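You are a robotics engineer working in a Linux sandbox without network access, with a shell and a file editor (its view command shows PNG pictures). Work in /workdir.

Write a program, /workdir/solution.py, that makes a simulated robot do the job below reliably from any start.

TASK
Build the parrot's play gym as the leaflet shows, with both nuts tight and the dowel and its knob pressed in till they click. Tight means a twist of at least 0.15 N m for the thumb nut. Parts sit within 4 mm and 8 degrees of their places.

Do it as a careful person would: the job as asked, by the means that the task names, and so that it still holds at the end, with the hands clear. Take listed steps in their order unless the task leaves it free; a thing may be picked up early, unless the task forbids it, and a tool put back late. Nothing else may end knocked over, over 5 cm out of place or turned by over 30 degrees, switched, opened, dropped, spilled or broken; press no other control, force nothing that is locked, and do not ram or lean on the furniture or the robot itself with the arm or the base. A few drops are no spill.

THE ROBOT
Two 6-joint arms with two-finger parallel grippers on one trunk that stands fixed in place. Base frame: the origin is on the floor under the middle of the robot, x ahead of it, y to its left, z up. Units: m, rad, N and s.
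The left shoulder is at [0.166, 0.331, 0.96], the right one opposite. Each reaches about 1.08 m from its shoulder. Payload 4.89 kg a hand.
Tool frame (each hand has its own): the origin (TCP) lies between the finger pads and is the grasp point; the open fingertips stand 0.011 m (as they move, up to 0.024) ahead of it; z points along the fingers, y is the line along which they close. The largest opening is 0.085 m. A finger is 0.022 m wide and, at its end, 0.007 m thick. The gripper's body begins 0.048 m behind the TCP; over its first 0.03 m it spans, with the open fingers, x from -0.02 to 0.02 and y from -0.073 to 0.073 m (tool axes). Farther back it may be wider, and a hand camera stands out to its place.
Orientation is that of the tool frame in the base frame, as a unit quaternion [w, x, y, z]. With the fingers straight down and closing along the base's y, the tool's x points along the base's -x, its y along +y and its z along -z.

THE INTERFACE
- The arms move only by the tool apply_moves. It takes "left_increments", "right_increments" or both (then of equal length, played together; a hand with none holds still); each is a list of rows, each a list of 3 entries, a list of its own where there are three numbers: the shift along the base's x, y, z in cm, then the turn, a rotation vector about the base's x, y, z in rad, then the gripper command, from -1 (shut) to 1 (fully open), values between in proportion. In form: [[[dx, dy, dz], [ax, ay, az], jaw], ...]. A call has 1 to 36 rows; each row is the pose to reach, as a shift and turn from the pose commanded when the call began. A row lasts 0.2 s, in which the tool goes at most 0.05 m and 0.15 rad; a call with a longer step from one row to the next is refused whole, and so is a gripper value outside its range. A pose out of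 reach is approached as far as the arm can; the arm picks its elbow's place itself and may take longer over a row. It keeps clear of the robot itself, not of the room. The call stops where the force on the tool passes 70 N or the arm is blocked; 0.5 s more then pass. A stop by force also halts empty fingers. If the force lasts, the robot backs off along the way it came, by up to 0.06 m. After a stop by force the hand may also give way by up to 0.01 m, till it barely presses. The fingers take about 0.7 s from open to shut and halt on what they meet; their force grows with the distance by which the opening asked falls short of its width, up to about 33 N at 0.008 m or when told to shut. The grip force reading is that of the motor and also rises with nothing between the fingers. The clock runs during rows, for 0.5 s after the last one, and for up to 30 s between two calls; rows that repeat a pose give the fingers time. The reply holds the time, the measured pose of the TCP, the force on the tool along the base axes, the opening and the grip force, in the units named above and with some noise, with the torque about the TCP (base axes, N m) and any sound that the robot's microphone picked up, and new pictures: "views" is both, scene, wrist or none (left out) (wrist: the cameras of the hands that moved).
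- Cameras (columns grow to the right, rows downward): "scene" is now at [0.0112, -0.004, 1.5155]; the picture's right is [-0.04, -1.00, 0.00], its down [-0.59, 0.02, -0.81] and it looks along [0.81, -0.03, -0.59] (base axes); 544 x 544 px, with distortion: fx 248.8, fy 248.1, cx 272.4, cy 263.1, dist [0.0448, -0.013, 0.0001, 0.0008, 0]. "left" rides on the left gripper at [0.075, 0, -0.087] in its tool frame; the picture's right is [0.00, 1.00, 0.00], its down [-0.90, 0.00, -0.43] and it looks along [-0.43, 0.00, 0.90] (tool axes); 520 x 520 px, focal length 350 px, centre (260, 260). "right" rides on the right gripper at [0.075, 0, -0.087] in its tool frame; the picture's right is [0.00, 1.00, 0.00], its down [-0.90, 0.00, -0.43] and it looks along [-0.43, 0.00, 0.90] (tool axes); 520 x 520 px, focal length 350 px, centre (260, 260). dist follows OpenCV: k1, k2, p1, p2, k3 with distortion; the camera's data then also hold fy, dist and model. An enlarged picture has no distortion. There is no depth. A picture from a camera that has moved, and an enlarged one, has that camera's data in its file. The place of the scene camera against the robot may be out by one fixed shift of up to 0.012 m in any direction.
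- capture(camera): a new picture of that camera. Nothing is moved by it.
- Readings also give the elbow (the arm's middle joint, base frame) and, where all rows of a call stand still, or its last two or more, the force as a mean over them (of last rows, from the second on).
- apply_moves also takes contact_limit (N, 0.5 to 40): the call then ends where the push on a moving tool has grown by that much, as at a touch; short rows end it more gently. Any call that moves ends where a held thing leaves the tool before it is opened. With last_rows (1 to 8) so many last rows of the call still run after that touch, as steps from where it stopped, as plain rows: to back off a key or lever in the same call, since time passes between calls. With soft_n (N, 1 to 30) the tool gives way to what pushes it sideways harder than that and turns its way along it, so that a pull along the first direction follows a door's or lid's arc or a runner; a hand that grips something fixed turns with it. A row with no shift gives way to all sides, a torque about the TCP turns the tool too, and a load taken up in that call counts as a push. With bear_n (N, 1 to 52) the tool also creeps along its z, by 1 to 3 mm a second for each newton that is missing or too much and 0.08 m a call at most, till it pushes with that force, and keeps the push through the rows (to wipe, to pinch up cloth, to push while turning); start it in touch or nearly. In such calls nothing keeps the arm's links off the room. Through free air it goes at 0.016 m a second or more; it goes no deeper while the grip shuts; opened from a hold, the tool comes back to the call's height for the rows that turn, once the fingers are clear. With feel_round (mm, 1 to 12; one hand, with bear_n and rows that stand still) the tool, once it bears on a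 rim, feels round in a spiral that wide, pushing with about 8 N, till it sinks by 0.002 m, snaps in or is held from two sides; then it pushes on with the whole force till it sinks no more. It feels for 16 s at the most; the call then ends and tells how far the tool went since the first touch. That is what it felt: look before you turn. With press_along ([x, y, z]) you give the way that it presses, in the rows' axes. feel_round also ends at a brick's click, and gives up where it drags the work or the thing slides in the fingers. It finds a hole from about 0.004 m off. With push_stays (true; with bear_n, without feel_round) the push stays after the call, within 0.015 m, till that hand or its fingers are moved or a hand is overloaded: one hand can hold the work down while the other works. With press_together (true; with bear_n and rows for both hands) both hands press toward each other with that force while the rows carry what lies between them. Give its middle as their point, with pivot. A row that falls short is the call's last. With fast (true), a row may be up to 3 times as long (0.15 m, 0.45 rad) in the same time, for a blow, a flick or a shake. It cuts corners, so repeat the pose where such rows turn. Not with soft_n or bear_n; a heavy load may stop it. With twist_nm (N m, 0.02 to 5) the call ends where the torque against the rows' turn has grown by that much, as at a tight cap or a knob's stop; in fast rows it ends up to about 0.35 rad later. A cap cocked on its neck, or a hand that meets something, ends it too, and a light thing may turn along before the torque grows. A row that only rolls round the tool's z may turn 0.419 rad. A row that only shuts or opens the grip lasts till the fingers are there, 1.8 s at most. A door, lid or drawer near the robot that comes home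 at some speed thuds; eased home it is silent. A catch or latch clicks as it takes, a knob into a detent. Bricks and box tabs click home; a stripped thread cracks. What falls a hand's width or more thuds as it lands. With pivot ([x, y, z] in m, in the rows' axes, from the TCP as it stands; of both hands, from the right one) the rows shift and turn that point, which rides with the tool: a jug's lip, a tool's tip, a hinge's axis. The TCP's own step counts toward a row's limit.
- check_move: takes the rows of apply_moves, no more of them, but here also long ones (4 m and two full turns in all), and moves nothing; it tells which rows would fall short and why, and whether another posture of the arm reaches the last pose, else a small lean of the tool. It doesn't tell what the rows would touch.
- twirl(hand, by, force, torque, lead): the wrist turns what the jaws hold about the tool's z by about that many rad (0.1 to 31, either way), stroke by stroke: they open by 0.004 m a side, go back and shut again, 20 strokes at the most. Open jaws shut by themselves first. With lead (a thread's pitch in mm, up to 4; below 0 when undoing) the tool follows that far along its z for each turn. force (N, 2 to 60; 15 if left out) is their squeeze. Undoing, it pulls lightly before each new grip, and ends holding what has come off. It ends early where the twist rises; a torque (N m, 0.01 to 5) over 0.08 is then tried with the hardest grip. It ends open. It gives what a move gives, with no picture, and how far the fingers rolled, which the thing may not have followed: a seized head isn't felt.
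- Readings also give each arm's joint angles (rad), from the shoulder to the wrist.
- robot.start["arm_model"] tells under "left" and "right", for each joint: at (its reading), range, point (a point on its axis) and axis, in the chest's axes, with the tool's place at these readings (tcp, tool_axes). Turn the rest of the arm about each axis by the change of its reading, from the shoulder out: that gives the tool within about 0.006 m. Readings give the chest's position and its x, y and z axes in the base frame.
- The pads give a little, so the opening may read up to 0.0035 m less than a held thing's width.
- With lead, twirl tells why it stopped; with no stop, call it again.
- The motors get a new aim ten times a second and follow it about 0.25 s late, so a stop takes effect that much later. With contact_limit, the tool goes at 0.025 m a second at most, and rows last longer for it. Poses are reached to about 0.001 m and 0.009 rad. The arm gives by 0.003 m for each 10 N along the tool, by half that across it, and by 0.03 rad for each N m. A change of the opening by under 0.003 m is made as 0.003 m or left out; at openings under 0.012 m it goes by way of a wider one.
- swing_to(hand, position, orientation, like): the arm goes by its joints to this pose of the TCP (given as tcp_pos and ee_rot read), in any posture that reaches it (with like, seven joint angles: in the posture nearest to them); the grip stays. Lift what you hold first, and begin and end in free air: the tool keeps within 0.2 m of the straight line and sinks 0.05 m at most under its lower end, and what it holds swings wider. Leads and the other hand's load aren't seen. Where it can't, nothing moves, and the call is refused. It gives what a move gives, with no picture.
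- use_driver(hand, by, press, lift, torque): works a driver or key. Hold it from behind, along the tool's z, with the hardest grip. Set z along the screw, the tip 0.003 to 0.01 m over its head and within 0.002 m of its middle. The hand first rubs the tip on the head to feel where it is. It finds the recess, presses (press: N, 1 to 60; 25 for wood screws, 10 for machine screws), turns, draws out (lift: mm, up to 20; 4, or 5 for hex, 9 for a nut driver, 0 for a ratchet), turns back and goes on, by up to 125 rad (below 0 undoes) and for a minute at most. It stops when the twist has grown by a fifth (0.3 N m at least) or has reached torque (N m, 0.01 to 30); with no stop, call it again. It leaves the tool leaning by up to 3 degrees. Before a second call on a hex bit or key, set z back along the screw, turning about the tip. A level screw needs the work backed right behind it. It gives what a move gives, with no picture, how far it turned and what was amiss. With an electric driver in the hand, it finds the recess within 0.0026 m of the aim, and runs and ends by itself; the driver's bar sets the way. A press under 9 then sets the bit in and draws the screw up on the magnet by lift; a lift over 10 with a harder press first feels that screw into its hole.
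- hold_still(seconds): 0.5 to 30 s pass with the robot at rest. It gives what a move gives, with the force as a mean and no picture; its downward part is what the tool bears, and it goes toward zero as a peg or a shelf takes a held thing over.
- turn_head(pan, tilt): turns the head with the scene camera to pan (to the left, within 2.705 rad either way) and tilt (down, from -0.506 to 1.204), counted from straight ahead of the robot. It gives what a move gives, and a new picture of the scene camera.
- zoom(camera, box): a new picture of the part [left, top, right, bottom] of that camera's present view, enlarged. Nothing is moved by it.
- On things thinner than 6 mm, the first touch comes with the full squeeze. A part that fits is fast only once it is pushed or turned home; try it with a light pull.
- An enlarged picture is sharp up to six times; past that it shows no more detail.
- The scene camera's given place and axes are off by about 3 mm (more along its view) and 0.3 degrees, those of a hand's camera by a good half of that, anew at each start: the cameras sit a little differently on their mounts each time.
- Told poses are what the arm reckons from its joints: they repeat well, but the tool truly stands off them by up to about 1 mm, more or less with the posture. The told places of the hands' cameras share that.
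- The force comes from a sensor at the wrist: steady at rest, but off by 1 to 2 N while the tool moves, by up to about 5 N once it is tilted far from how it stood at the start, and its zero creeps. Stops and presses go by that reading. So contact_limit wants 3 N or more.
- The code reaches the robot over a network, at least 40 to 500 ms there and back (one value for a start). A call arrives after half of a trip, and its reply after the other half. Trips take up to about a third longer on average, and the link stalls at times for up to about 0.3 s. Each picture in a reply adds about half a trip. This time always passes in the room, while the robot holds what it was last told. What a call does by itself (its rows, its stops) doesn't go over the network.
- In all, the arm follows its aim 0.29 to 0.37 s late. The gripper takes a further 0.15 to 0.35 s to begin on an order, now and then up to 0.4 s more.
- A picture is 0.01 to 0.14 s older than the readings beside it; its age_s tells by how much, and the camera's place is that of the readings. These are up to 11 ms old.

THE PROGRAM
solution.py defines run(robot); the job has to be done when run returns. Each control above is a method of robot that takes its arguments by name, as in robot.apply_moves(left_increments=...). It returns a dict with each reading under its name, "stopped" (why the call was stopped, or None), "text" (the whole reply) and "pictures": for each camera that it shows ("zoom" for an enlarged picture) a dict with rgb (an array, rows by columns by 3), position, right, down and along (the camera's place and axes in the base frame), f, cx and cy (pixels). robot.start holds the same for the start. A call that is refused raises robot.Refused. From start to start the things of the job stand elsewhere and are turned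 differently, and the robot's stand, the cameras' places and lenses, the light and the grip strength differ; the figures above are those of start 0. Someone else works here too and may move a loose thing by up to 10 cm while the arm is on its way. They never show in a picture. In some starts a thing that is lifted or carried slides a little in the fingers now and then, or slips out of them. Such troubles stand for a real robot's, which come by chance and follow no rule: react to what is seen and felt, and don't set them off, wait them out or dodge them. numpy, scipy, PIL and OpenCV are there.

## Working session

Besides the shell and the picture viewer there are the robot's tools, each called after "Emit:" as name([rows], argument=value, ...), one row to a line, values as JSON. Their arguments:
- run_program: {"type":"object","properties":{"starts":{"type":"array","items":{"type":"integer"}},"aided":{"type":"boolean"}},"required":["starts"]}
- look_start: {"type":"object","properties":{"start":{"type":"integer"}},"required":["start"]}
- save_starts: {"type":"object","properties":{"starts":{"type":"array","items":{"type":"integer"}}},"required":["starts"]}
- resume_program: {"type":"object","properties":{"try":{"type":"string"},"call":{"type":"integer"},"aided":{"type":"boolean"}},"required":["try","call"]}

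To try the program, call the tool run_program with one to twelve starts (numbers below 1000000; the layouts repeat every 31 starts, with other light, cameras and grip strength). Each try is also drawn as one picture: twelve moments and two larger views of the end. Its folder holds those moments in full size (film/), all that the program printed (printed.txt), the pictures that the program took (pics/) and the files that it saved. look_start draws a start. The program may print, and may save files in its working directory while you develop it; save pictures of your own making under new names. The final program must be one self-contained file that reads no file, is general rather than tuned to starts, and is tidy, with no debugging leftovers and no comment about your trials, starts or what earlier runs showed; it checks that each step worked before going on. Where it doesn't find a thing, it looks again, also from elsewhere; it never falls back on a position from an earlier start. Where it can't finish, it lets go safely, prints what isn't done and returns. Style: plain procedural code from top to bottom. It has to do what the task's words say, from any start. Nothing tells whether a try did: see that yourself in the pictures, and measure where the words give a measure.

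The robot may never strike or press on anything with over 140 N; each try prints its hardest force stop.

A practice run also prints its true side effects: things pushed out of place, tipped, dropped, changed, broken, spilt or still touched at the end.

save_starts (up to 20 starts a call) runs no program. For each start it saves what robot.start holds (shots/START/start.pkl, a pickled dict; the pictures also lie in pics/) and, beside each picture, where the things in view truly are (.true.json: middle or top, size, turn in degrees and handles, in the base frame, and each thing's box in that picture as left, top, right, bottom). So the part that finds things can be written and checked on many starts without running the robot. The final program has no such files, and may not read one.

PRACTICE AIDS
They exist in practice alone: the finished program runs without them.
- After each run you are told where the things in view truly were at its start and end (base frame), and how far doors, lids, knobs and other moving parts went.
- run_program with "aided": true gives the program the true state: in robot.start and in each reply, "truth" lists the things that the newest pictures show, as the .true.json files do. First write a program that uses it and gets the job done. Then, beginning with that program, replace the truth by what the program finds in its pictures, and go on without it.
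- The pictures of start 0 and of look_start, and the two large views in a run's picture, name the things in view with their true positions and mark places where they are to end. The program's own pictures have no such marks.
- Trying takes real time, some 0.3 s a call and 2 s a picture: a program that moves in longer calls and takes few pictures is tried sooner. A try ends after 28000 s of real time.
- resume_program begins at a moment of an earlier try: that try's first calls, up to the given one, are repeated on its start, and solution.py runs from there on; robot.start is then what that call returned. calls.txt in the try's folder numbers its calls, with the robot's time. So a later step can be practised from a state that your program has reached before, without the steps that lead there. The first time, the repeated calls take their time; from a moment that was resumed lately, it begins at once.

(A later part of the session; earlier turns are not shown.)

```bash
cd /workdir; cat src/30_vision.py src/40_motion.py
```

```text
# ---------------------------------------------------------------- fitting shapes to pictures

def project(view, points):
    """Pixels and depths of points."""
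    p = (np.asarray(points, float) - view["T"][:3, 3]) @ view["T"][:3, :3]
    depth = np.maximum(p[..., 2], 1e-3)
    return p[..., :2] / depth[..., None] * view["f"] + view["centre"], depth


def on_level(view, pixels, z):
    """Where the rays through these pixels meet the level z."""
    xy = (np.asarray(pixels, float) - view["centre"]) / view["f"]
    rays = np.concatenate([xy, np.ones_like(xy[..., :1])], -1) @ view["T"][:3, :3].T
    return view["T"][:3, 3] + rays * ((z - view["T"][2, 3]) / np.minimum(rays[..., 2], -1e-3))[..., None]


def in_sight(view, points, others, margin=4):
    """Which points lie in the picture with none of the other solids before them."""
    pixels, _ = project(view, points)
    height, width = view["rgb"].shape[:2]
    seen = ((pixels > margin) & (pixels < [width - margin, height - margin])).all(1)
    eye = view["T"][:3, 3]
    for shape, T, grow in list(others) + view["before"]:
        middle = apply(T, shape["middle"])
        ray = points - eye
        share = np.clip(ray @ (middle - eye) / (ray * ray).sum(1), 0, 1)
        near = seen & (np.linalg.norm(eye + share[:, None] * ray - middle, axis=1) < shape["size"] + grow)
        if near.any():
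            back = inverse(T)
            seen[near] = ~hidden(shape, apply(back, points[near]), apply(back, eye), grow=grow)
    return seen


def outline(shape, T, view, others=()):
    """The shape's edges as the view should show them: points, pixels, normals, and which are its rim."""
    eye = apply(inverse(T), view["T"][:3, 3])
    to_eye = unit(eye - shape["points"])
    front_a, front_b = [(shape[face] * to_eye).sum(1) for face in ("face_a", "face_b")]
    rim = (front_a > 0) != (front_b > 0)
    keep = rim | (~shape["smooth"] & (np.minimum(front_a, front_b) > 0.12) & (shape["radius"] == 0))
    across = unit(np.cross(shape["tangent"], to_eye))
    across *= np.where((across * (shape["face_a"] + shape["face_b"])).sum(1) < 0, -1, 1)[:, None]
    keep &= np.abs((shape["tangent"] * to_eye).sum(1)) < 0.97
    points = (shape["points"] + shape["radius"][:, None] * across)[keep]
    clear = ~hidden(shape, points, eye, shape["owner"][keep], -0.1 * MM)
    points = apply(T, points)
    clear &= in_sight(view, points, others)
    points = points[clear]
    pixels, depth = project(view, points)
    tangents = unit(project(view, points + 1e-4 * shape["tangent"][keep][clear] @ T[:3, :3].T)[0] - pixels)
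    normals = tangents[:, ::-1] * [1, -1]
    return dict(points=points, pixels=pixels, normals=normals, scale=view["f"] / depth,
                directions=np.round(np.arctan2(*normals.T[::-1]) * 8 / np.pi).astype(int) % 8,
                rim=(rim & (shape["owner"] >= 0))[keep][clear])


def contrast(change, colour):
    """A change of colour as it counts for an edge: shade counts less than hue."""
    level = np.linalg.norm(colour, axis=-1, keepdims=True) + 1e-3
    shade = (change * colour).sum(-1, keepdims=True) * colour / level ** 2
    return (0.5 * shade + 1.6 * (change - shade)) / (level + 40)


def blurred(view, sigma):
    key = ("blur", max(0.7, round(sigma * 2) / 2))
    if key not in view:
        view[key] = cv2.GaussianBlur(view["rgb"].astype(np.float32), (0, 0), key[1])
    return view[key], key[1]


def edge_offsets(view, edges, reach):
    """For each edge sample: how far along its normal (m) the picture's edge lies, and how sure that is."""
    if not len(edges["points"]):
        return np.zeros(0), np.zeros(0)
    scale = np.median(edges["scale"])
    image, sigma = blurred(view, min(0.2 * reach * scale, 2.5))
    half = max(reach * scale, 2.0)
    steps = np.arange(-int(half * 2) - 3, int(half * 2) + 4) * 0.5
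    line = edges["pixels"][:, None] + steps[None, :, None] * edges["normals"][:, None]
    side = (edges["normals"][:, ::-1] * [1, -1])[:, None] * max(1.0, 0.6 * MM * scale)
    profile = sum(cv2.remap(image, (line + k * side).astype(np.float32), None, cv2.INTER_LINEAR,
                            borderMode=cv2.BORDER_REPLICATE) for k in (-1, 0, 1)) / 3
    colour = profile.mean(1, keepdims=True)
    strength = np.linalg.norm(contrast(profile[:, 4:] - profile[:, :-4], colour), axis=2) * np.hypot(sigma, 1.3)
    left, mid, right = strength[:, :-2], strength[:, 1:-1], strength[:, 2:]
    steps = steps[3:-3]
    worth = np.where((mid >= left) & (mid > right), mid, 0) * np.exp(-0.5 * (steps / half) ** 2)
    rows, best = np.arange(len(worth)), worth.argmax(1)
    a, b, c = left[rows, best], mid[rows, best], right[rows, best]
    offset = steps[best] + 0.25 * (a - c) / np.minimum(a - 2 * b + c, -1e-9)
    sure = np.clip((worth[rows, best] - 0.015) / 0.05, 0, 1)
    return np.where(sure > 0, offset, 0) / edges["scale"], sure


def pixel_rates(view, points, moves, about):
    """How the points' pixels run with each move (a shift and a turn about a point)."""
    start = project(view, points)[0]
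    return np.stack([project(view, points + 1e-5 * (move[:3] + np.cross(move[3:], points - about)))[0] - start
                     for move in moves], -1) / 1e-5


def moved(T, moves, amounts, about):
    total = amounts @ moves
    return shifted(turned(T, total[3:], about), total[:3])


def edge_rates(view, edges, moves, about):
    """How far each edge sample runs along its normal with each move."""
    return np.einsum("ni,nik->nk", edges["normals"] / edges["scale"][:, None],
                     pixel_rates(view, edges["points"], moves, about))


def edge_terms(view, edges, reach):
    """The offsets of the picture's edges within a reach (mm), their weights and their slack."""
    offsets, sure = edge_offsets(view, edges, reach * MM)
    return offsets, sure * np.where(edges["rim"], 1, 0.7), np.maximum(0.35 * reach * MM, 0.7 / edges["scale"])


def robust_step(rates, offsets, sure, slack, trust, amounts):
    """The step that best explains the offsets, strays counting little; and which of them it explains."""
    step = np.zeros(len(trust))
    for _ in range(6):
        weight = sure / (1 + ((offsets - rates @ step) / slack) ** 2) ** 2 / (0.8 * MM) ** 2
        step = np.linalg.solve(rates.T @ (weight[:, None] * rates) + np.diag(trust ** -2.0),
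                               rates.T @ (weight * offsets) - amounts / trust ** 2)
    return step, (sure > 0.2) & (np.abs(offsets - rates @ step) < np.maximum(0.5 * MM, 1.5 * slack))


def refine(shape, start, views, moves, others=(), trust=None, reaches=(2.0, 1.2, 0.7, 0.5), guess=None):
    """Slide the shape along the moves, from its start or from a guess, till its edges lie on the pictures'.

    trust gives, for each move, how far (m or rad) the start is expected to be out.
    Returns the pose, the share of its edges that were found, and how many were looked for."""
    T, about = start if guess is None else guess, apply(start, shape["middle"])
    amounts = np.linalg.lstsq(moves.T, np.r_[apply(T, shape["middle"]) - about, turn_between(start, T)], rcond=None)[0]
    trust = np.full(len(moves), 0.2) if trust is None else np.asarray(trust)
    for reach in reaches:
        outlines = [(view, outline(shape, T, view, others)) for view in views]
        if sum(len(edges["points"]) for _, edges in outlines) < 8:
            return T, 0.0, 0
        terms = [(edge_rates(view, edges, moves, about), *edge_terms(view, edges, reach)) for view, edges in outlines]
        step, hits = robust_step(*map(np.concatenate, zip(*terms)), trust, amounts)
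        amounts += step
        T = moved(start, moves, amounts, about)
    return T, hits.mean(), len(hits)


def edge_maps(view, sigma):
    """How strongly (0 to 255) each pixel looks like an edge, for eight directions."""
    key = ("edges", max(1.0, round(sigma * 2) / 2))
    if key not in view:
        image, fine = blurred(view, 0.5 * key[1])
        gx, gy = [contrast(cv2.Sobel(image, -1, k, 1 - k) / 4, image) * np.hypot(fine, 1.3) for k in (1, 0)]
        xx, xy, yy = (gx * gx).sum(2), (gx * gy).sum(2), (gy * gy).sum(2)
        angles = np.arange(8) * np.pi / 8
        power = [np.sqrt(np.abs(np.cos(a) ** 2 * xx + np.sin(2 * a) * xy + np.sin(a) ** 2 * yy)) for a in angles]
        clear = [np.clip((power[k] - 1.5 * power[k - 4]) / 0.09, 0, 1).astype(np.float32) for k in range(8)]
        view[key] = np.array([255 * cv2.GaussianBlur(one, (0, 0), 0.6 * key[1]) + 0.49 for one in clear]).astype(np.uint8)
    return view[key]


def grid_of(shape, moves, spans, step):
    """All blends of the moves within their spans, a step apart (m); and how far a unit of each move shifts the shape."""
    levers = [1.0 if np.any(move[:3]) else shape["size"] for move in moves]
    axes = [np.arange(-np.ceil(span / step), np.ceil(span / step) + 1) * step / lever for span, lever in zip(spans, levers)]
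    return np.stack(np.meshgrid(*axes, indexing="ij"), -1).reshape(-1, len(moves)), levers


def tally(maps, view, edges, few, moves, grid, about):
    """For each blend of moves in the grid: the sum of the edge maps under a few of the edge samples."""
    rates, sums = pixel_rates(view, edges["points"][few], moves, about).astype(np.float32), []
    for batch in np.array_split(grid.astype(np.float32), 1 + len(grid) // 1000):
        spots = (edges["pixels"][few, :, None] + 0.5 + rates @ batch.T).astype(int).clip(0, maps.shape[1] - 1)
        sums.append(maps[edges["directions"][few, None], spots[:, 1], spots[:, 0]].sum(0))
    return np.concatenate(sums) / 255


def search(shape, guesses, view, moves, spans, step, others=(), keep=3):
    """The best poses among the guesses, each tried on a grid of moves (spans and step in m)."""
    (grid, levers), results = grid_of(shape, moves, spans, step), []
    for T in guesses:
        edges, about = outline(shape, T, view, others), apply(T, shape["middle"])
        if len(edges["points"]) < 8:
            continue
        few = np.linspace(0, len(edges["points"]) - 1, min(len(edges["points"]), 160)).astype(int)
        maps = edge_maps(view, step * view["f"] / project(view, about)[1])
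        score = tally(maps, view, edges, few, moves, grid, about) / (len(few) + 10)
        for _ in range(1 + (keep - 1) // len(guesses)):
            best = grid[score.argmax()]
            results.append((score.max(), moved(T, moves, best, about)))
            score[np.linalg.norm((grid - best) * levers, axis=1) < 2.5 * step] = 0
    return [T for _, T in sorted(results, key=lambda r: -r[0])[:keep]]


def widened(maps, by):
    return np.array([cv2.dilate(one, np.ones((2 * int(by) + 1,) * 2)) for one in maps])


def stray_edges(view, others, about, slack):
    """Edge maps of what none of the solids accounts for, spread by a slack (m) as it looks about a point."""
    scale = view["f"] / project(view, about)[1]
    maps = edge_maps(view, 0.7 * MM * scale)
    known = np.zeros_like(maps)
    for k, (shape, T, _) in enumerate(others):
        edges = outline(shape, T, view, others[:k] + others[k + 1:])
        known[(edges["directions"] + [[-1], [0], [1]]) % 8, *np.round(edges["pixels"]).astype(int).T[::-1]] = 1
    stray = widened(maps * (1 - widened(known, 1 + 1.6 * MM * scale)), slack * scale)
    return np.array([cv2.GaussianBlur(one, (0, 0), 0.6 * slack * scale) for one in stray])


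def evidence(shape, T, view, maps, others, moves=MOVES[:1], grid=np.zeros((1, 1))):
    """The pose on a grid of moves at which the most outline is borne out by the maps, and by how much (m)."""
    edges, about = outline(shape, T, view, others), apply(T, shape["middle"])
    cells = np.round(edges["pixels"] * project(view, about)[1] / view["f"] / (3 * MM))
    few = np.unique(cells @ [8, 8000] + edges["directions"], return_index=True)[1]
    if len(few) < 8:
        return T, -np.inf
    score = tally(maps, view, edges, few, moves, grid, about) - 0.3 * len(few)
    return moved(T, moves, grid[score.argmax()], about), 3 * MM * score.max()


# ---------------------------------------------------------------- the arms

def call(action, **arguments):
    try:
        reply = getattr(JOB["robot"], action)(**arguments)
    except JOB["robot"].Refused as refusal:
        raise Mishap(f"{action} was refused: {refusal}") from refusal
    if "left_tcp_pos" in reply:
        JOB["reading"] = reply
    JOB["clicked"] |= any(sound in str(reply.get("heard")) for sound in ("click", "snap"))
    return reply


def other(hand):
    return HANDS[hand == "left"]


def reading(hand, what):
    return np.array(JOB["reading"][f"{hand}_{what}"], float)


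def tool(hand):
    w, x, y, z = reading(hand, "ee_rot")
    return pose(reading(hand, "tcp_pos"), Rotation.from_quat([x, y, z, w]).as_rotvec())


def pointing(xyz, yaw=0.0, pitch=0.0):
    """A tool pose with the fingers down, tipped forward by pitch and swung left by yaw (degrees)."""
    return pose(xyz) @ spin(Z, yaw) @ spin(Y, 180 - pitch)


PARKED = {"left": pointing((0.42, 0.55, 1.12)), "right": pointing((0.42, -0.55, 1.12))}


def wrist_frame(hand, place, fingers):
    """For tool places and finger directions: the wrist's middle, the arm's plane and its fifth axis."""
    side = 1 if hand == "left" else -1
    wrist = place - 0.242 * fingers
    dx, dy = wrist[..., 0] - 0.06, wrist[..., 1] - 0.42 * side
    angle = np.arctan2(dy, dx) + side * np.arcsin(np.minimum(0.134 / np.hypot(dx, dy), 1))
    across = np.stack([-np.sin(angle), np.cos(angle), 0 * angle], -1)
    return wrist, across, unit(np.cross(fingers, across))


def posture(hand, T):
    """How the arm stands at tool poses T: its stretch, its last joint and where its links lie."""
    side = 1 if hand == "left" else -1
    fingers, back = T[..., :3, 2], -T[..., :3, 0]
    wrist, across, fifth = wrist_frame(hand, T[..., :3, 3], fingers)
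    shoulder, knuckle = np.array([0.06, 0.42 * side, 0.96]), wrist - 0.1 * fifth
    span = knuckle + 0.134 * side * across - shoulder
    stretch = np.linalg.norm(span, axis=-1)
    roll = np.arctan2((np.cross(fifth, back) * fingers).sum(-1), (fifth * back).sum(-1))
    on_span = (stretch ** 2 + 0.425 ** 2 - 0.392 ** 2) / (2 * stretch)
    elbow = (shoulder + unit(span) * on_span[..., None]
             + unit(np.cross(span, across)) * np.sqrt(np.maximum(0.425 ** 2 - on_span ** 2, 0))[..., None])
    forearm = unit(shoulder + span - elbow)
    fit = ((stretch > 0.24) & (np.abs((fingers * across).sum(-1)) < 0.88) & (np.abs(roll) < 2.97)
           & ((forearm * fifth).sum(-1) > -0.75) & ((forearm * fingers).sum(-1) > -0.6))
    return dict(stretch=np.where(fit, stretch, 9.0), roll=roll,
                chain=[wrist + 0.09 * fingers, wrist, knuckle, shoulder + span, elbow])


def from_shoulders(points):
    """How far the points lie from the nearer shoulder, seen from above."""
    return np.hypot(points[..., 0] - 0.06, np.abs(points[..., 1]) - 0.42)


def in_reach(hand, T):
    return posture(hand, T)["stretch"] < MAX_STRETCH


def rolled(hand, place, fingers, roll):
    """The tool pose with this place, finger direction and angle of the last joint."""
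    fifth = wrist_frame(hand, place, fingers)[2]
    x = -(fifth * np.cos(roll) + np.cross(fingers, fifth) * np.sin(roll))
    return frame(x, np.cross(fingers, x), fingers, place)


def gap_between(A, B):
    """The distance between two poses, in rows."""
    return max(np.linalg.norm(A[:3, 3] - B[:3, 3]) / 0.04, np.linalg.norm(turn_between(A, B)) / 0.13)


def line(A, B, step=0.04):
    """Poses on the straight way from A to B, A left out."""
    shift, turn = B[:3, 3] - A[:3, 3], turn_between(A, B)
    count = int(max(np.linalg.norm(shift) / step, gap_between(A, B))) + 1
    return [shifted(turned(A, turn * k / count, A[:3, 3]), shift * k / count) for k in range(1, count + 1)]


def sweep(hand, A, B):
    """Poses from A to B, A left out, with the last joint turning evenly and so within its range."""
    rolls = [posture(hand, T)["roll"] for T in (A, B)]
    count = int(max(gap_between(A, B), abs(rolls[1] - rolls[0]) / 0.13)) + 1
    while True:
        poses = [rolled(hand, A[:3, 3] * (1 - t) + B[:3, 3] * t, unit(A[:3, 2] * (1 - t) + B[:3, 2] * t),
                        rolls[0] * (1 - t) + rolls[1] * t) for t in np.arange(1, count + 1) / count]
        worst = max(map(gap_between, [A] + poses, poses))
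        if worst < 1.1 or count > 150:
            return poses
        count = int(count * worst) + 1


def held_by(hand):
    return next((name for name, thing in THINGS.items() if thing["hand"] == hand), None)


def check_hold(hand, stopped=None):
    """Bring the held thing's pose up to date; if it has left the fingers, say so."""
    name = held_by(hand)
    if name is None:
        return
    thing = THINGS[name]
    thing["T"] = tool(hand) @ thing["in_hand"]
    if reading(hand, "opening") < 0.45 * thing["width"] or "left the tool" in (stopped or ""):
        thing.update(hand=None, last=thing["T"], T=None, on=None)
        JOB["jaw"][hand] = 0.0
        raise Mishap(f"the {name} has slipped out of the fingers")


def play(hand, poses, **options):
    """Run through tool poses; returns why the arm stopped early, or None."""
    jaw = float(np.clip(2 * JOB["jaw"][hand] / FULL_OPENING - 1, -1, 1))
    if gap_between(JOB["aim"][hand], poses[0]) > 1.1:
        poses = line(JOB["aim"][hand], poses[0]) + poses[1:]
    for first in range(0, len(poses), 35):
        aim, part = JOB["aim"][hand], poses[first:first + 35]
        rows = [[(100 * (T[:3, 3] - aim[:3, 3])).tolist(), turn_between(aim, T).tolist(), jaw] for T in part]
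        reply = call("apply_moves", **{hand + "_increments": rows}, **options)
        JOB["aim"][hand] = tool(hand) if reply["stopped"] else part[-1]
        check_hold(hand, reply["stopped"])
        if reply["stopped"]:
            return reply["stopped"]
    return None


def glide(hand, poses):
    """Run through poses in free air and come to rest at the last."""
    JOB["aim"][hand] = tool(hand)
    stopped = play(hand, poses + poses[-1:])
    if stopped:
        raise Mishap(f"the {hand} arm was stopped: {stopped}")
    JOB["free force"][hand] = reading(hand, "wrist_force")[2]


def go_straight(hand, T, step=0.02):
    glide(hand, line(tool(hand), T, step))


def set_jaw(hand, opening):
    JOB["jaw"][hand] = opening
    play(hand, [JOB["aim"][hand]])


# ---------------------------------------------------------------- clearance and routes

def solids(skip=()):
    """All that stands about, as (shape, pose, margin)."""
    return [(thing["shape"], thing["T"], 0.0) for name, thing in THINGS.items()
            if thing["T"] is not None and thing["hand"] is None and name not in skip]


def settle(name, T):
    """Give a thing its new pose; what stands on it goes along."""
    change = T @ inverse(THINGS[name]["T"])
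    for thing in THINGS.values():
        if thing["on"] == name and thing["T"] is not None:
            thing["T"] = change @ thing["T"]
    THINGS[name]["T"] = T


def near_depth(shape, T, points, limit):
    """How far the nearest of the points lies outside the shape, up to a limit."""
    points = (points - T[:3, 3]) @ T[:3, :3]
    points = points[((points > shape["low"] - limit) & (points < shape["high"] + limit)).all(1)]
    return min(limit, depth_outside(shape, points).min()) if len(points) else limit


def room(shape, T, others, limit):
    """The shape's clearance from the other solids, up to a limit."""
    skin, middle = apply(T, shape["skin"]), apply(T, shape["middle"])
    low, high = skin.min(0) - limit, skin.max(0) + limit
    for solid, U, _ in others:
        if np.linalg.norm(apply(U, solid["middle"]) - middle) < shape["size"] + solid["size"] + limit:
            cloud = apply(U, solid["cloud"])
            if (cloud.max(0) > low).all() and (cloud.min(0) < high).all():
                limit = near_depth(solid, U, skin, limit)
                if limit > 0:
                    limit = near_depth(shape, T, apply(U, solid["skin"]), limit)
                if limit <= 0:
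                    break
    return limit


def link_balls(hand, T):
    chain = posture(hand, T)["chain"]
    return np.vstack([np.linspace(a, b, 8 if b is chain[-1] else 3) for a, b in zip(chain, chain[1:])])


def hand_room(hand, T, opening, others, limit=0.02, load=None):
    """The clearance of the arm, the hand and its load (shape, pose in the hand) at the tool pose T."""
    balls = link_balls(hand, T)
    other_arm = np.vstack([link_balls(other(hand), PARKED[other(hand)]), PARKED[other(hand)][:3, 3]])
    limit = min(limit, balls[:, 2].min() - LINK_RADIUS - JOB["table"],
                balls[:, 1].min() - LINK_RADIUS - JOB["right end"],
                np.linalg.norm(balls[:, None] - other_arm, axis=2).min() - 3 * LINK_RADIUS)
    for shape, U, _ in others:
        if np.linalg.norm(balls - apply(U, shape["middle"]), axis=1).min() < shape["size"] + LINK_RADIUS + limit:
            limit = min(limit, near_depth(shape, U, balls, limit + 2 * LINK_RADIUS) - LINK_RADIUS)
    pads, body = hand_shapes(in_mm(opening))
    for shape, U in [(pads, T), (body, T)] + ([(load[0], T @ load[1])] if load else []):
        if limit > 0:
            limit = room(shape, U, others, limit)
    return min(limit, apply(T, body["cloud"])[:, 2].min() - JOB["table"] + 2 * MM)


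def drawn_in(hand, T):
    """The pose T, drawn towards the shoulder as far as its reach asks."""
    towards = unit([0.06 - T[0, 3], (0.42 if hand == "left" else -0.42) - T[1, 3], 0])
    for distance in np.arange(0, 0.3, 0.01):
        if posture(hand, shifted(T, towards * distance))["stretch"] < MAX_STRETCH - 0.01:
            return shifted(T, towards * distance)
    return T


def ways(hand, start, goal, loaded):
    """Lists of poses by which to go from start to goal; with a load, first those that keep it low over the table."""
    def raised(T, z):
        return drawn_in(hand, shifted(T, Z * max(0.0, z - T[2, 3])))

    def exposure(stops):
        return sum(gap_between(A, B) * (A[2, 3] + B[2, 3] - 2 * lowest + 0.06) for A, B in zip(stops, stops[1:]))

    lowest = min(start[2, 3], goal[2, 3])
    vias = [[]] + [[raised(start, z), raised(goal, z)] for z in np.arange(lowest + 0.02, 1.22, 0.03)]
    behind = unit((start - goal)[:3, 3] * [1, 1, 0] - MM * X)
    for z, back, way in itertools.product(lowest + np.array([0.0, 0.025, 0.06, 0.1]), (0.05, 0.09, 0.14, 0.2),
                                          (behind, unit(behind - 1.1 * X), -X)):
        if loaded and z < goal[2, 3] - 0.02:
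            foot = drawn_in(hand, shifted(goal, back * way + Z * (z - goal[2, 3])))
            vias += [[raised(start, z), foot], [raised(start, z), foot, raised(foot, goal[2, 3])]]
    luck = np.random.default_rng(0)
    for _ in range(80):
        a, b = [raised(shifted(T, luck.uniform([-0.12, -0.08, 0], [0.02, 0.08, 0])), T[2, 3] + luck.uniform(0, 0.25))
                for T in (start, goal)]
        middle = pointing((a[:3, 3] + b[:3, 3]) / 2 + luck.uniform([-0.2, -0.1, 0], [0, 0.1, 0.1]), 0, 20)
        vias.append([a, drawn_in(hand, middle), b] if luck.random() < 0.4 else [a, b])
    found = [[start, *via, goal] for via in vias]
    return sorted(found, key=exposure) if loaded else found


def route(hand, goal, berths=(0.016,)):
    """Poses that lead to the goal clear of all that is known, slowly with a load or a narrow berth; or None."""
    start, others, name = tool(hand), solids(), held_by(hand)
    load = (THINGS[name]["shape"], THINGS[name]["in_hand"]) if name else None
    opening = float(reading(hand, "opening"))

    def spare(T, limit):
        floor = [apply(T @ U, shape["cloud"])[:, 2].min() - JOB["table"]
                 for shape, U in [(hand_shapes(0)[0], np.eye(4))] + ([load] if load else [])]
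        return min(hand_room(hand, T, opening, others, limit, load), *floor)

    ends = [(T[:3, 3], spare(T, 0.02) - 1.5 * MM) for T in (start, goal)]
    most = max(MAX_STRETCH + 0.005, posture(hand, start)["stretch"] + 0.002)

    def clear(poses, berth):
        if posture(hand, np.array(poses))["stretch"].max() > most:
            return False
        for k in np.argsort(np.arange(len(poses)) * 0.618 % 1):
            for T in line(poses[k - 1] if k else start, poses[k], max(berth, 0.008)):
                if spare(T, berth + MM) < min(berth, *[own + 0.1 * np.linalg.norm(T[:3, 3] - end) for end, own in ends]):
                    return False
        return True

    joins = [line] * bool(load) + [functools.partial(sweep, hand)]      # on a line, the load stays level
    for berth, stops, join in itertools.product(berths, ways(hand, start, goal, bool(load)), joins):
        poses = [T for A, B in zip(stops, stops[1:]) if gap_between(A, B) > 1e-3 or B is goal for T in join(A, B)]
        if clear(poses, berth):
            slow = load or berth < 0.01
            return [T for A, B in zip([start] + poses, poses) for T in line(A, B, 0.014)] if slow else poses
    return None


def travel(hand, goal):
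    if goal is not PARKED[hand]:
        park(other(hand))
    poses = route(hand, goal, (0.016, 0.008, 0.003))
    if poses is None:
        raise Mishap(f"the {hand} arm finds no clear way")
    glide(hand, poses)


def park(hand):
    if gap_between(tool(hand), PARKED[hand]) > 0.5:
        travel(hand, PARKED[hand])
```

```bash
cd /workdir; cat src/25_kit.py | head -0; cat src/50_finding.py src/60_survey.py
```

```text
# ---------------------------------------------------------------- taking pictures

TINTS = {"table": (0, 0), "wood": (0.37, -0.17), "red": (1.1, 0.07), "yellow": (0.33, -0.66), "green": (-0.3, -0.35),
         "blue": (-0.16, 0.62), "purple": (0.52, 0.68), "orange": (0.76, -0.45),
         "grey": (0.19, 0.12)}       # log(red / green) and log(blue / green), less those of the table top


def told_pose(picture):
    axes = np.c_[picture["right"], picture["down"], picture["along"]]
    return pose(picture["position"], Rotation.from_matrix(axes).as_rotvec())


def as_view(camera, picture):
    view = dict(camera=camera, rgb=picture["rgb"], f=picture["f"], told=told_pose(picture), before=[],
                centre=np.array([picture["cx"], picture["cy"]]) - 0.5)
    view["T"] = view["told"] @ JOB["correction"][camera]
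    if camera in HANDS:
        view["tool"] = view["told"] @ inverse(JOB["mount"][camera])
        pads, body = hand_shapes(in_mm(reading(camera, "opening")), False)
        view["before"] = [(pads, view["tool"], 1.2 * MM), (body, view["tool"], 1.5 * MM)]
    return view


def lens(camera, T=None):
    """The camera's whole view, without a picture; for a hand's camera, as from the tool pose T."""
    picture = JOB["lens"][camera]
    view = as_view(camera, picture)
    if camera in HANDS:
        T = tool(camera) if T is None else T
        view.update(T=T @ JOB["mount"][camera] @ JOB["correction"][camera],
                    before=[(shape, T, grow) for shape, _, grow in view["before"]])
    return view


def look(camera, points=None, margin=0.012):
    """A picture of these points, enlarged as far as they allow."""
    whole = lens(camera)
    size = whole["rgb"].shape[0]
    if points is None:
        return as_view(camera, call("capture", camera=camera)["pictures"][camera])
    pixels, depth = project(whole, points)
    pad = margin * whole["f"] / np.median(depth)
    low, high = np.clip(pixels.min(0) - pad, 0, size), np.clip(pixels.max(0) + pad, 0, size)
    width = int(np.clip((high - low).max(), size / 5.5, size - 2))
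    left, top = np.clip((low + high - width) / 2, 0, size - width).astype(int).tolist()
    return as_view(camera, call("zoom", camera=camera, box=[left, top, left + width, top + width])["pictures"]["zoom"])


def viewpoint(hand, target, distance, yaw, pitch):
    """The tool pose from which the hand's camera has the target just clear of the fingers."""
    T = pointing((0, 0, 0), yaw, pitch)
    return shifted(T, target - apply(T @ JOB["mount"][hand], distance * unit([0, -0.12, 1])))


def tints(view):
    """The index into TINTS of each pixel, and its brightness against the table's."""
    if "tints" not in view:
        logs = np.log(blurred(view, 0.7)[0] + 4)
        values = np.dstack([logs[..., 0] - logs[..., 1], logs[..., 2] - logs[..., 1], logs.max(2)])
        green = (values[..., 0] < -0.08) & (values[..., 0] > -0.4) & (values[..., 1] < 0.03) & (values[..., 1] > -0.3)
        if green.mean() > 0.12 or view["camera"] not in JOB["table tint"]:
            JOB["table tint"][view["camera"]] = np.median(values[green], 0) if green.any() else [-0.2, -0.13, 4.55]
        values -= JOB["table tint"][view["camera"]]
        apart = np.stack([np.hypot(values[..., 0] - a, values[..., 1] - b) for a, b in TINTS.values()])
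        view["tints"], view["off tint"] = (apart.argmin(0), values[..., 2]), apart.min(0)
    return view["tints"]


def painted(view, colour, within=9.0):
    """Which pixels have this colour."""
    index, light = tints(view)
    mask = index == list(TINTS).index("grey" if colour in ("white", "steel") else colour)
    mask &= view["off tint"] < within
    if colour == "white":
        return mask & (light > 0.3)
    return mask & (light > -0.75) if colour == "steel" else mask


def silhouette(view, shape, T):
    mask = np.zeros(view["rgb"].shape[:2], np.uint8)
    for corners in shape["corners"]:
        pixels, depth = project(view, apply(T, corners))
        if depth.min() > 0.02:
            cv2.fillConvexPoly(mask, cv2.convexHull(np.round(pixels).astype(np.int32)), 1)
    return mask > 0


def colour_share(view, thing, T, others):
    """How much of the thing is in sight at this pose, and how much of that has its colour."""
    points = apply(T, 0.85 * thing["shape"]["skin"] + 0.15 * thing["shape"]["cores"])
    points = points[::1 + len(points) // 300]
    seen = in_sight(view, points, others)
    if not seen.any():
        return 0.0, 0.0
    u, v = np.round(project(view, points[seen])[0]).astype(int).T
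    return seen.mean(), painted(view, thing["colour"])[v, u].mean()


# ---------------------------------------------------------------- finding things

def resting(thing, upright_only=False):
    """The ways in which the thing can lie on a level at the origin, with the turn that repeats each."""
    ways = []
    for T, period in KINDS[thing["kind"]]["rests"][:1 if upright_only else None]:
        cloud = apply(T, thing["shape"]["cloud"])
        ways.append((shifted(T, [*-(cloud.min(0) + cloud.max(0))[:2] / 2, -cloud[:, 2].min()]), period))
    return ways


def from_cup_holes(points):
    """How far these places lie from the middle of the nearer hole for a cup."""
    on_base = apply(inverse(THINGS["base"]["T"]), points)
    return np.linalg.norm(on_base[..., None, :2] - np.array(CUP_HOLES) * MM, axis=-1).min(-1)


def level_under(points, small=True):
    """The height of the table or of the board on it at these places; for a small part, also of a hole for a cup."""
    level = np.full(np.shape(points)[:-1], JOB["table"])
    for board in map(THINGS.get, BOARDS):
        if board["T"] is not None:
            high = shapes()[board["kind"]]["high"]
            over = (np.abs(apply(inverse(board["T"]), points)[..., :2]) < high[:2]).all(-1)
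            sunk = small and board["kind"] == "base" and from_cup_holes(points) < 0.015
            level = np.where(over, JOB["table"] + high[2] - sunk * CUP_DEPTH * MM, level)
    return level


def level_moves(thing, T):
    """The moves on a level that change how the thing looks."""
    return MOVES[:2] if len(KINDS[thing["kind"]]["turns"]) == ROUND and abs(T[2, 2]) > 0.996 else FLAT_MOVES


def likeness(name, T, view, moves=None, trust=None):
    """Fit the thing from this pose; returns the pose and how well the picture bears it out (0 to 1)."""
    thing, others = THINGS[name], solids([name])
    others = [solid for solid in others if solid[0]["size"] > 0.06
              or np.linalg.norm(apply(solid[1], solid[0]["middle"]) - apply(T, thing["shape"]["middle"])) > 0.012]
    T, share, count = refine(thing["shape"], T, [view], level_moves(thing, T) if moves is None else moves, others, trust)
    in_view, coloured = colour_share(view, thing, T, others)
    in_view = max(in_view, count / 400)
    if count < 15 or in_view < 0.2:
        return T, 0.0
    return T, share * min(1.0, coloured / KINDS[thing["kind"]]["tinted"]) * min(1.0, 0.6 + in_view)


def fit_near(name, T, view):
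    """The likeliest pose on the level within a few millimetres of T, the nearer the likelier, and its likeness."""
    shape, moves = THINGS[name]["shape"], level_moves(THINGS[name], T)
    starts = [T] + search(shape, [T], view, moves, (0.006, 0.006, 0.003), MM, solids([name]))
    return max((likeness(name, start, view) for start in starts), key=lambda fit: fit[1] - 12 * farthest(shape, fit[0], T))


def patches(view, name):
    """The largest patches of pixels that have the thing's colour and that nothing else accounts for."""
    thing = THINGS[name]
    mask = painted(view, thing["colour"])
    for other_name, known in THINGS.items():
        alike = known["colour"] == thing["colour"] or known["kind"] in ("leaflet", "cup", "nut")
        if other_name != name and known["T"] is not None and alike:
            covered = cv2.dilate(silhouette(view, known["shape"], known["T"]).astype(np.uint8), np.ones((7, 7))) > 0
            if thing["last"] is not None and other_name in BOARDS:
                covered &= ~view.get("changed", covered)
            mask = mask & ~covered
    mask = cv2.morphologyEx(mask.astype(np.uint8), cv2.MORPH_OPEN, np.ones((3, 3)))
    _, labels, stats, _ = cv2.connectedComponentsWithStats(cv2.morphologyEx(mask, cv2.MORPH_CLOSE, np.ones((5, 5))))
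    return [np.argwhere(labels == label)[:, ::-1] for label in 1 + np.argsort(-stats[1:, 4])[:8]]


def find_in(view, name):
    """Search the whole view for a thing; returns the likeliest pose and its likeness for each patch and way to rest."""
    thing, others, found = THINGS[name], solids([name]), []
    shape = thing["shape"]
    for pixels in patches(view, name):
        level = level_under(on_level(view, pixels.mean(0), JOB["table"] + 0.025), shape["size"] < SMALL)
        for rest, period in resting(thing, thing["last"] is None):
            spots = on_level(view, pixels, level + apply(rest, shape["middle"])[2])
            middle = (spots.min(0) + spots.max(0)) / 2
            scale = view["f"] / project(view, middle)[1]
            if not on_table(middle) or len(pixels) < 0.12 * KINDS[thing["kind"]]["area"] * (scale * MM) ** 2:
                continue
            extent = np.ptp(spots, axis=0)[:2] / 2
            spans = np.minimum(np.abs(extent.max() - shape["size"]) + 0.15 * shape["size"] + 0.008, 0.2) * np.ones(2)
            step = float(np.clip(shape["size"] / 25, 1.5 * MM, 4 * MM))
            yaws = np.arange(0, period, np.degrees(2 * step / shape["size"])) if period else [0]
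            guesses = [pose([*middle[:2], level]) @ spin(Z, yaw) @ rest for yaw in yaws]
            fits = [likeness(name, refine(shape, T, [view], FLAT_MOVES, others, reaches=(2 * step / MM, step / MM))[0], view)
                    for T in search(shape, guesses, view, MOVES[:2], spans, step, others)]
            found += [likeliest(fits)]
    return found


def fit_leaning(view, name, near):
    """The likeliest pose of a large part that may lean any way, within a few centimetres of a point; and its likeness."""
    shape, others, moves = THINGS[name]["shape"], solids([name]), MOVES[[0, 1, 3, 4, 5]]
    blunt, sharp = [stray_edges(view, others, near, slack) for slack in (2.5 * MM, MM)]
    wide = grid_of(shape, MOVES[:2], (0.06, 0.06), 0.005)[0]
    close = grid_of(shape, moves, (0.006, 0.006, 0.012, 0.012, 0.012), 0.003)[0]
    floor = level_under(near, False)

    def grounded(T):
        middle = apply(T, shape["middle"])
        height = floor + middle[2] - apply(T, shape["cloud"])[:, 2].min()
        return shifted(T, on_level(view, project(view, middle)[0], height) - middle)

    guesses = [grounded(pose(near, turn) @ pose(-shape["middle"])) for turn in Rotation.random(3000, 0).as_rotvec()]
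    rough = sorted((evidence(shape, T, view, blunt, (), MOVES[:2], wide) for T in guesses), key=lambda fit: -fit[1])
    fine = [grounded(evidence(shape, T, view, sharp, others, moves, close)[0]) for T, _ in rough[:30]]
    fits = [likeness(name, refine(shape, T, [view], moves, others, reaches=(4, 2.5))[0], view, moves) for T in fine]
    return max(fits, key=lambda fit: evidence(shape, fit[0], view, sharp, others)[1])


def find_leaning(view, name):
    """Search the largest patches of the view for a part that may lean any way."""
    spots = [(on_level(view, pixels.mean(0), JOB["table"] + 0.025), len(pixels)) for pixels in patches(view, name)[:4]]
    return [fit_leaning(view, name, spot) for spot, count in spots
            if on_table(spot) and count * (project(view, spot)[1] / view["f"]) ** 2 > 500 * MM ** 2]


def own_outline(name, T, view):
    """How much of the part's outline at this pose lies on edges that nothing else accounts for, less what doesn't."""
    shape, others = THINGS[name]["shape"], solids([name])
    return evidence(shape, T, view, stray_edges(view, others, apply(T, shape["middle"]), MM), others)[1]


def likeliest(fits):
    """The best of some (pose, likeness) pairs."""
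    return max(fits, key=lambda fit: fit[1], default=(None, 0.0))


def on_table(point, margin=0.0):
    return cv2.pointPolygonTest(JOB["table outline"], (float(point[0]), float(point[1])), True) > margin


# ---------------------------------------------------------------- the first look round

def add_thing(name, kind_name, colour, shape=None, **more):
    THINGS[name] = dict(kind=kind_name, colour=colour, shape=shape or shapes()[kind_name], T=None, last=None,
                        hand=None, on="rack" if name in RACK_PLACES else None, done=False, fast=False, doubt=False,
                        sought=False, **more)


def set_up(robot):
    JOB.clear()
    THINGS.clear()
    start = robot.start
    JOB.update({"robot": robot, "reading": start, "lens": start["pictures"], "table": TABLE_GUESS, "table tint": {},
                "correction": {camera: np.eye(4) for camera in CAMERAS}, "right end": -2.0, "clicked": False,
                "free force": {}})
    JOB["aim"] = {hand: tool(hand) for hand in HANDS}
    JOB["jaw"] = {hand: FULL_OPENING for hand in HANDS}
    JOB["mount"] = {hand: inverse(tool(hand)) @ told_pose(start["pictures"][hand]) for hand in HANDS}
    add_thing("base", "base", "wood")
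    for name, kind_name, colour, seat, mates, entry in leaflet_steps():
        add_thing(name, kind_name, colour, seat=pose((seat + BASE_TOP * Z) * MM), mates=mates, entry=entry * MM,
                  stop=STOPS.get(kind_name, 0) * MM)
    add_thing("rack", "rack", "wood", loaded("rack", {name: in_rack(name) for name in RACK_PLACES}))


def largest_patch(mask):
    """The corners of the convex hull of the mask's largest patch, or None."""
    mask = cv2.morphologyEx(mask.astype(np.uint8), cv2.MORPH_OPEN, np.ones((3, 3)))
    patches = cv2.findContours(mask, cv2.RETR_EXTERNAL, cv2.CHAIN_APPROX_SIMPLE)[0]
    return cv2.convexHull(max(patches, key=cv2.contourArea)) if patches else None


def find_table():
    """Find the table top's outline and the leaflet; returns a view of all of it."""
    view = look("scene", box((0.5, 1.4), (-0.8, 0.8), [JOB["table"]]))
    top = painted(view, "table", 0.12) & (tints(view)[1] > -0.7)
    hull = largest_patch(cv2.morphologyEx(top.astype(np.uint8), cv2.MORPH_CLOSE, np.ones((5, 5))))
    if hull is None:
        raise Mishap("no table is in sight")
    JOB["table outline"] = on_level(view, hull[:, 0], JOB["table"])[:, :2].astype(np.float32)
    JOB["right end"] = JOB["table outline"][:, 1].min() - 0.15
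    find_leaflet(view)
    return view


def find_leaflet(view):
    """Enter the leaflet, and the room behind it where its stand is, as a thing to keep clear of."""
    corners = project(view, np.c_[JOB["table outline"], np.full(len(JOB["table outline"]), JOB["table"])])[0]
    over_table = cv2.fillConvexPoly(np.zeros(view["rgb"].shape[:2], np.uint8), corners.astype(np.int32), 1)
    paper = painted(view, "white") & (cv2.erode(over_table, np.ones((11, 11))) > 0)
    hull = largest_patch(cv2.morphologyEx(paper.astype(np.uint8), cv2.MORPH_CLOSE, np.ones((7, 7))))
    if hull is None or cv2.contourArea(hull) < 300:
        return
    spots = on_level(view, hull[:, 0], JOB["table"])
    feet = np.array([spots[(spots @ [2, s, 0]).argmin()] for s in (1, -1)])
    across = unit(feet[1] - feet[0])
    back = np.cross(across, Z)
    T = frame(back, across, Z, feet.mean(0))
    half = np.linalg.norm(feet[1] - feet[0]) / MM / 2 + 8
    add_thing("leaflet", "leaflet", "white", make_shape(
        [slab([(-6, 0), (-6, 8), (150, 275), (260, 275), (260, 0)], (-half, half), [0, 2, 1])], spacing=50, mesh=15))
    THINGS["leaflet"]["T"] = T


def table_tiles():
    """Enlarged scene pictures that cover the table between them."""
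    low, high = JOB["table outline"].min(0), JOB["table outline"].max(0)
    for y in np.linspace(low[1] + 0.24, high[1] - 0.24, 3):
        yield look("scene", box((low[0], high[0] - 0.15), (y - 0.24, y + 0.24), [JOB["table"]]))


def find_board(name, overview):
    """Find the base or the rack, first roughly and then in an enlarged picture."""
    board = THINGS[name]
    for view in itertools.chain([overview], table_tiles()):
        T = likeliest(find_in(view, name))[0]
        if T is not None:
            close = look("scene", apply(T, box((-0.14, 0.14), (-0.18, 0.18), (0, 0.15 if name == "rack" else 0))))
            T, score = likeliest(find_in(close, name))
            if score > 0.3:
                board["T"] = T
                return close
    raise Mishap(f"the {name} is not to be seen")


def in_rack(name):
    return pose(np.array([*RACK_PLACES[name], RACK_TOP]) * MM)


def rack_pose(name):
    return THINGS["rack"]["T"] @ in_rack(name)


def loaded(name, places):
    """A board and the parts that stand on it, at these poses in its frame, as one shape."""
    return make_shape([corners / MM for corners in shapes()[name]["corners"]]
                      + [apply(T, corners) / MM for part, T in places.items() for corners in THINGS[part]["shape"]["corners"]],
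                      spacing=4, mesh=10)


def calibrate(views):
    """Fit the base's pose and the cameras' true seats to pictures of the base from several sides.

    Each arm may stand a little off its told places, and each picture a little off that again."""
    base, others = THINGS["base"], solids(["base"])
    base_moves = MOVES[[0, 1, 2, 5]]
    camera_trust = [[2 * MM] * 3 + [0.003] * 3 + [0.7 * MM] * 3] * 2 + [[10 * MM] * 3 + [0.005] * 3 + [MM] * 3]
    trust = np.r_[[0.1] * 4, np.ravel(camera_trust), [0.3 * MM] * 3 * len(views)]
    amounts, start = np.zeros(len(trust)), base["T"]
    for reach in (4, 2.5, 1.5, 1, 0.7, 0.5):
        terms = []
        for k, view in enumerate(views):
            first, seat, own = reach == 4, 4 + 9 * CAMERAS.index(view["camera"]), 31 + 3 * k
            edges = outline(base["shape"], view["base"] if first else base["T"], view, others)
            offsets, sure, slack = edge_terms(view, edges, reach)
            rates = np.zeros((len(offsets), len(trust)))
            rates[:, :4] = edge_rates(view, edges, base_moves, start[:3, 3])
            rates[:, seat:seat + 6] = -edge_rates(view, edges, np.kron(np.eye(2), view["T"][:3, :3].T), view["T"][:3, 3])
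            rates[:, seat + 6:seat + 9] = rates[:, own:own + 3] = -rates[:, :3]
            if first:
                offsets = offsets + rates[:, :4] @ [*(view["base"] - start)[:3, 3], turn_between(start, view["base"])[2]]
            terms.append((rates, offsets, sure * (0.02 if view["camera"] == "scene" else 0.2), slack * (10 if first else 1)))
        amounts += robust_step(*map(np.concatenate, zip(*terms)), trust, amounts)[0]
        base["T"] = moved(start, base_moves, amounts[:4], start[:3, 3])
        cameras = dict(zip(CAMERAS, amounts[4:31].reshape(3, 3, 3)))
        JOB["correction"] = {camera: pose(shift, turn) for camera, (shift, turn, _) in cameras.items()}
        for view, own_shift in zip(views, amounts[31:].reshape(-1, 3)):
            view["T"] = shifted(view["told"] @ JOB["correction"][view["camera"]], cameras[view["camera"]][2] + own_shift)
    JOB["table"] = base["T"][2, 3]


def view_base(hand):
    """Pictures of the base's near part, with the hand turned several ways."""
    side, base, views = 1 if hand == "left" else -1, THINGS["base"], []
    for yaw, pitch, distance in ((-60, 0, 0.26), (30, 10, 0.2), (130, -25, 0.26), (-20, 15, 0.16)):
        target = apply(base["T"], np.array([-40, 60 * side, BASE_TOP]) * MM)
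        bearing = np.degrees(np.arctan2(target[1] - 0.42 * side, target[0] - 0.06))
        for farther in (0, 0.04, 0.08, 0.12, 0.18):
            T = drawn_in(hand, viewpoint(hand, target, distance + farther, bearing + yaw * side, pitch))
            if in_reach(hand, T) and hand_room(hand, T, FULL_OPENING, solids(), 0.04) >= 0.04 and route(hand, T):
                travel(hand, T)
                view = look(hand)
                T = search(base["shape"], [base["T"]], view, FLAT_MOVES, [0.034, 0.034, 0.004], 2 * MM, solids(["base"]))
                if T:
                    view["base"], share, _ = refine(base["shape"], T[0], [view], MOVES[[0, 1, 2, 5]], solids(["base"]),
                                                    reaches=(4, 2.5, 1.5, 1))
                    views += [view] * bool(share > 0.4)
                break
    return views


def learn_cameras(overview):
    """Learn from the base how the cameras truly sit; False if it wasn't made out or was moved meanwhile."""
    base = THINGS["base"]
    base["T"] = THINGS["rack"]["T"] = None
    first = find_board("base", overview)
    first["base"] = base["T"]
    find_board("rack", overview)
    views = [view_base(hand) for hand in HANDS[::-1]]
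    park("left")
    T, score = likeness("base", base["T"], look("scene", apply(base["T"], base["shape"]["cloud"])))
    if min(map(len, views)) < 2 or score < 0.3 or farthest(base["shape"], T, base["T"]) > MM:
        return False
    calibrate([first] + views[0] + views[1])
    return True


def survey():
    """Find the table, the boards and the parts, and learn how the cameras truly sit."""
    for hand in HANDS:
        above = shifted(tool(hand), Z * max(0.0, PARKED[hand][2, 3] - tool(hand)[2, 3]))
        glide(hand, line(tool(hand), above) + sweep(hand, above, PARKED[hand]))
    JOB["lens"] = dict(JOB["lens"], scene=call("turn_head", pan=0.0, tilt=0.72)["pictures"]["scene"])
    if not any(learn_cameras(find_table()) for _ in range(3)):
        raise Mishap("the hands' cameras do not make out the base")
    rack = THINGS["rack"]
    rack["T"] = None
    find_board("rack", find_table())
    rack["shape"] = shapes()["rack"]
    for name in RACK_PLACES:
        THINGS[name]["T"] = rack_pose(name)
    JOB["tiles"] = list(table_tiles())
    for name in ORDER:
        if THINGS[name]["T"] is None:
            T, score = likeliest([fit for view in JOB["tiles"] for fit in find_in(view, name)])
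            THINGS[name]["T"] = T if score > SURE else None
    for name in ORDER:
        if THINGS[name]["T"] is None:
            locate(name, JOB["tiles"])
    nuts = [THINGS["left nut"], THINGS["right nut"]]
    if all(nut["T"] is not None for nut in nuts) and nuts[0]["T"][1, 3] < nuts[1]["T"][1, 3]:
        nuts[0]["T"], nuts[1]["T"] = nuts[1]["T"], nuts[0]["T"]
```

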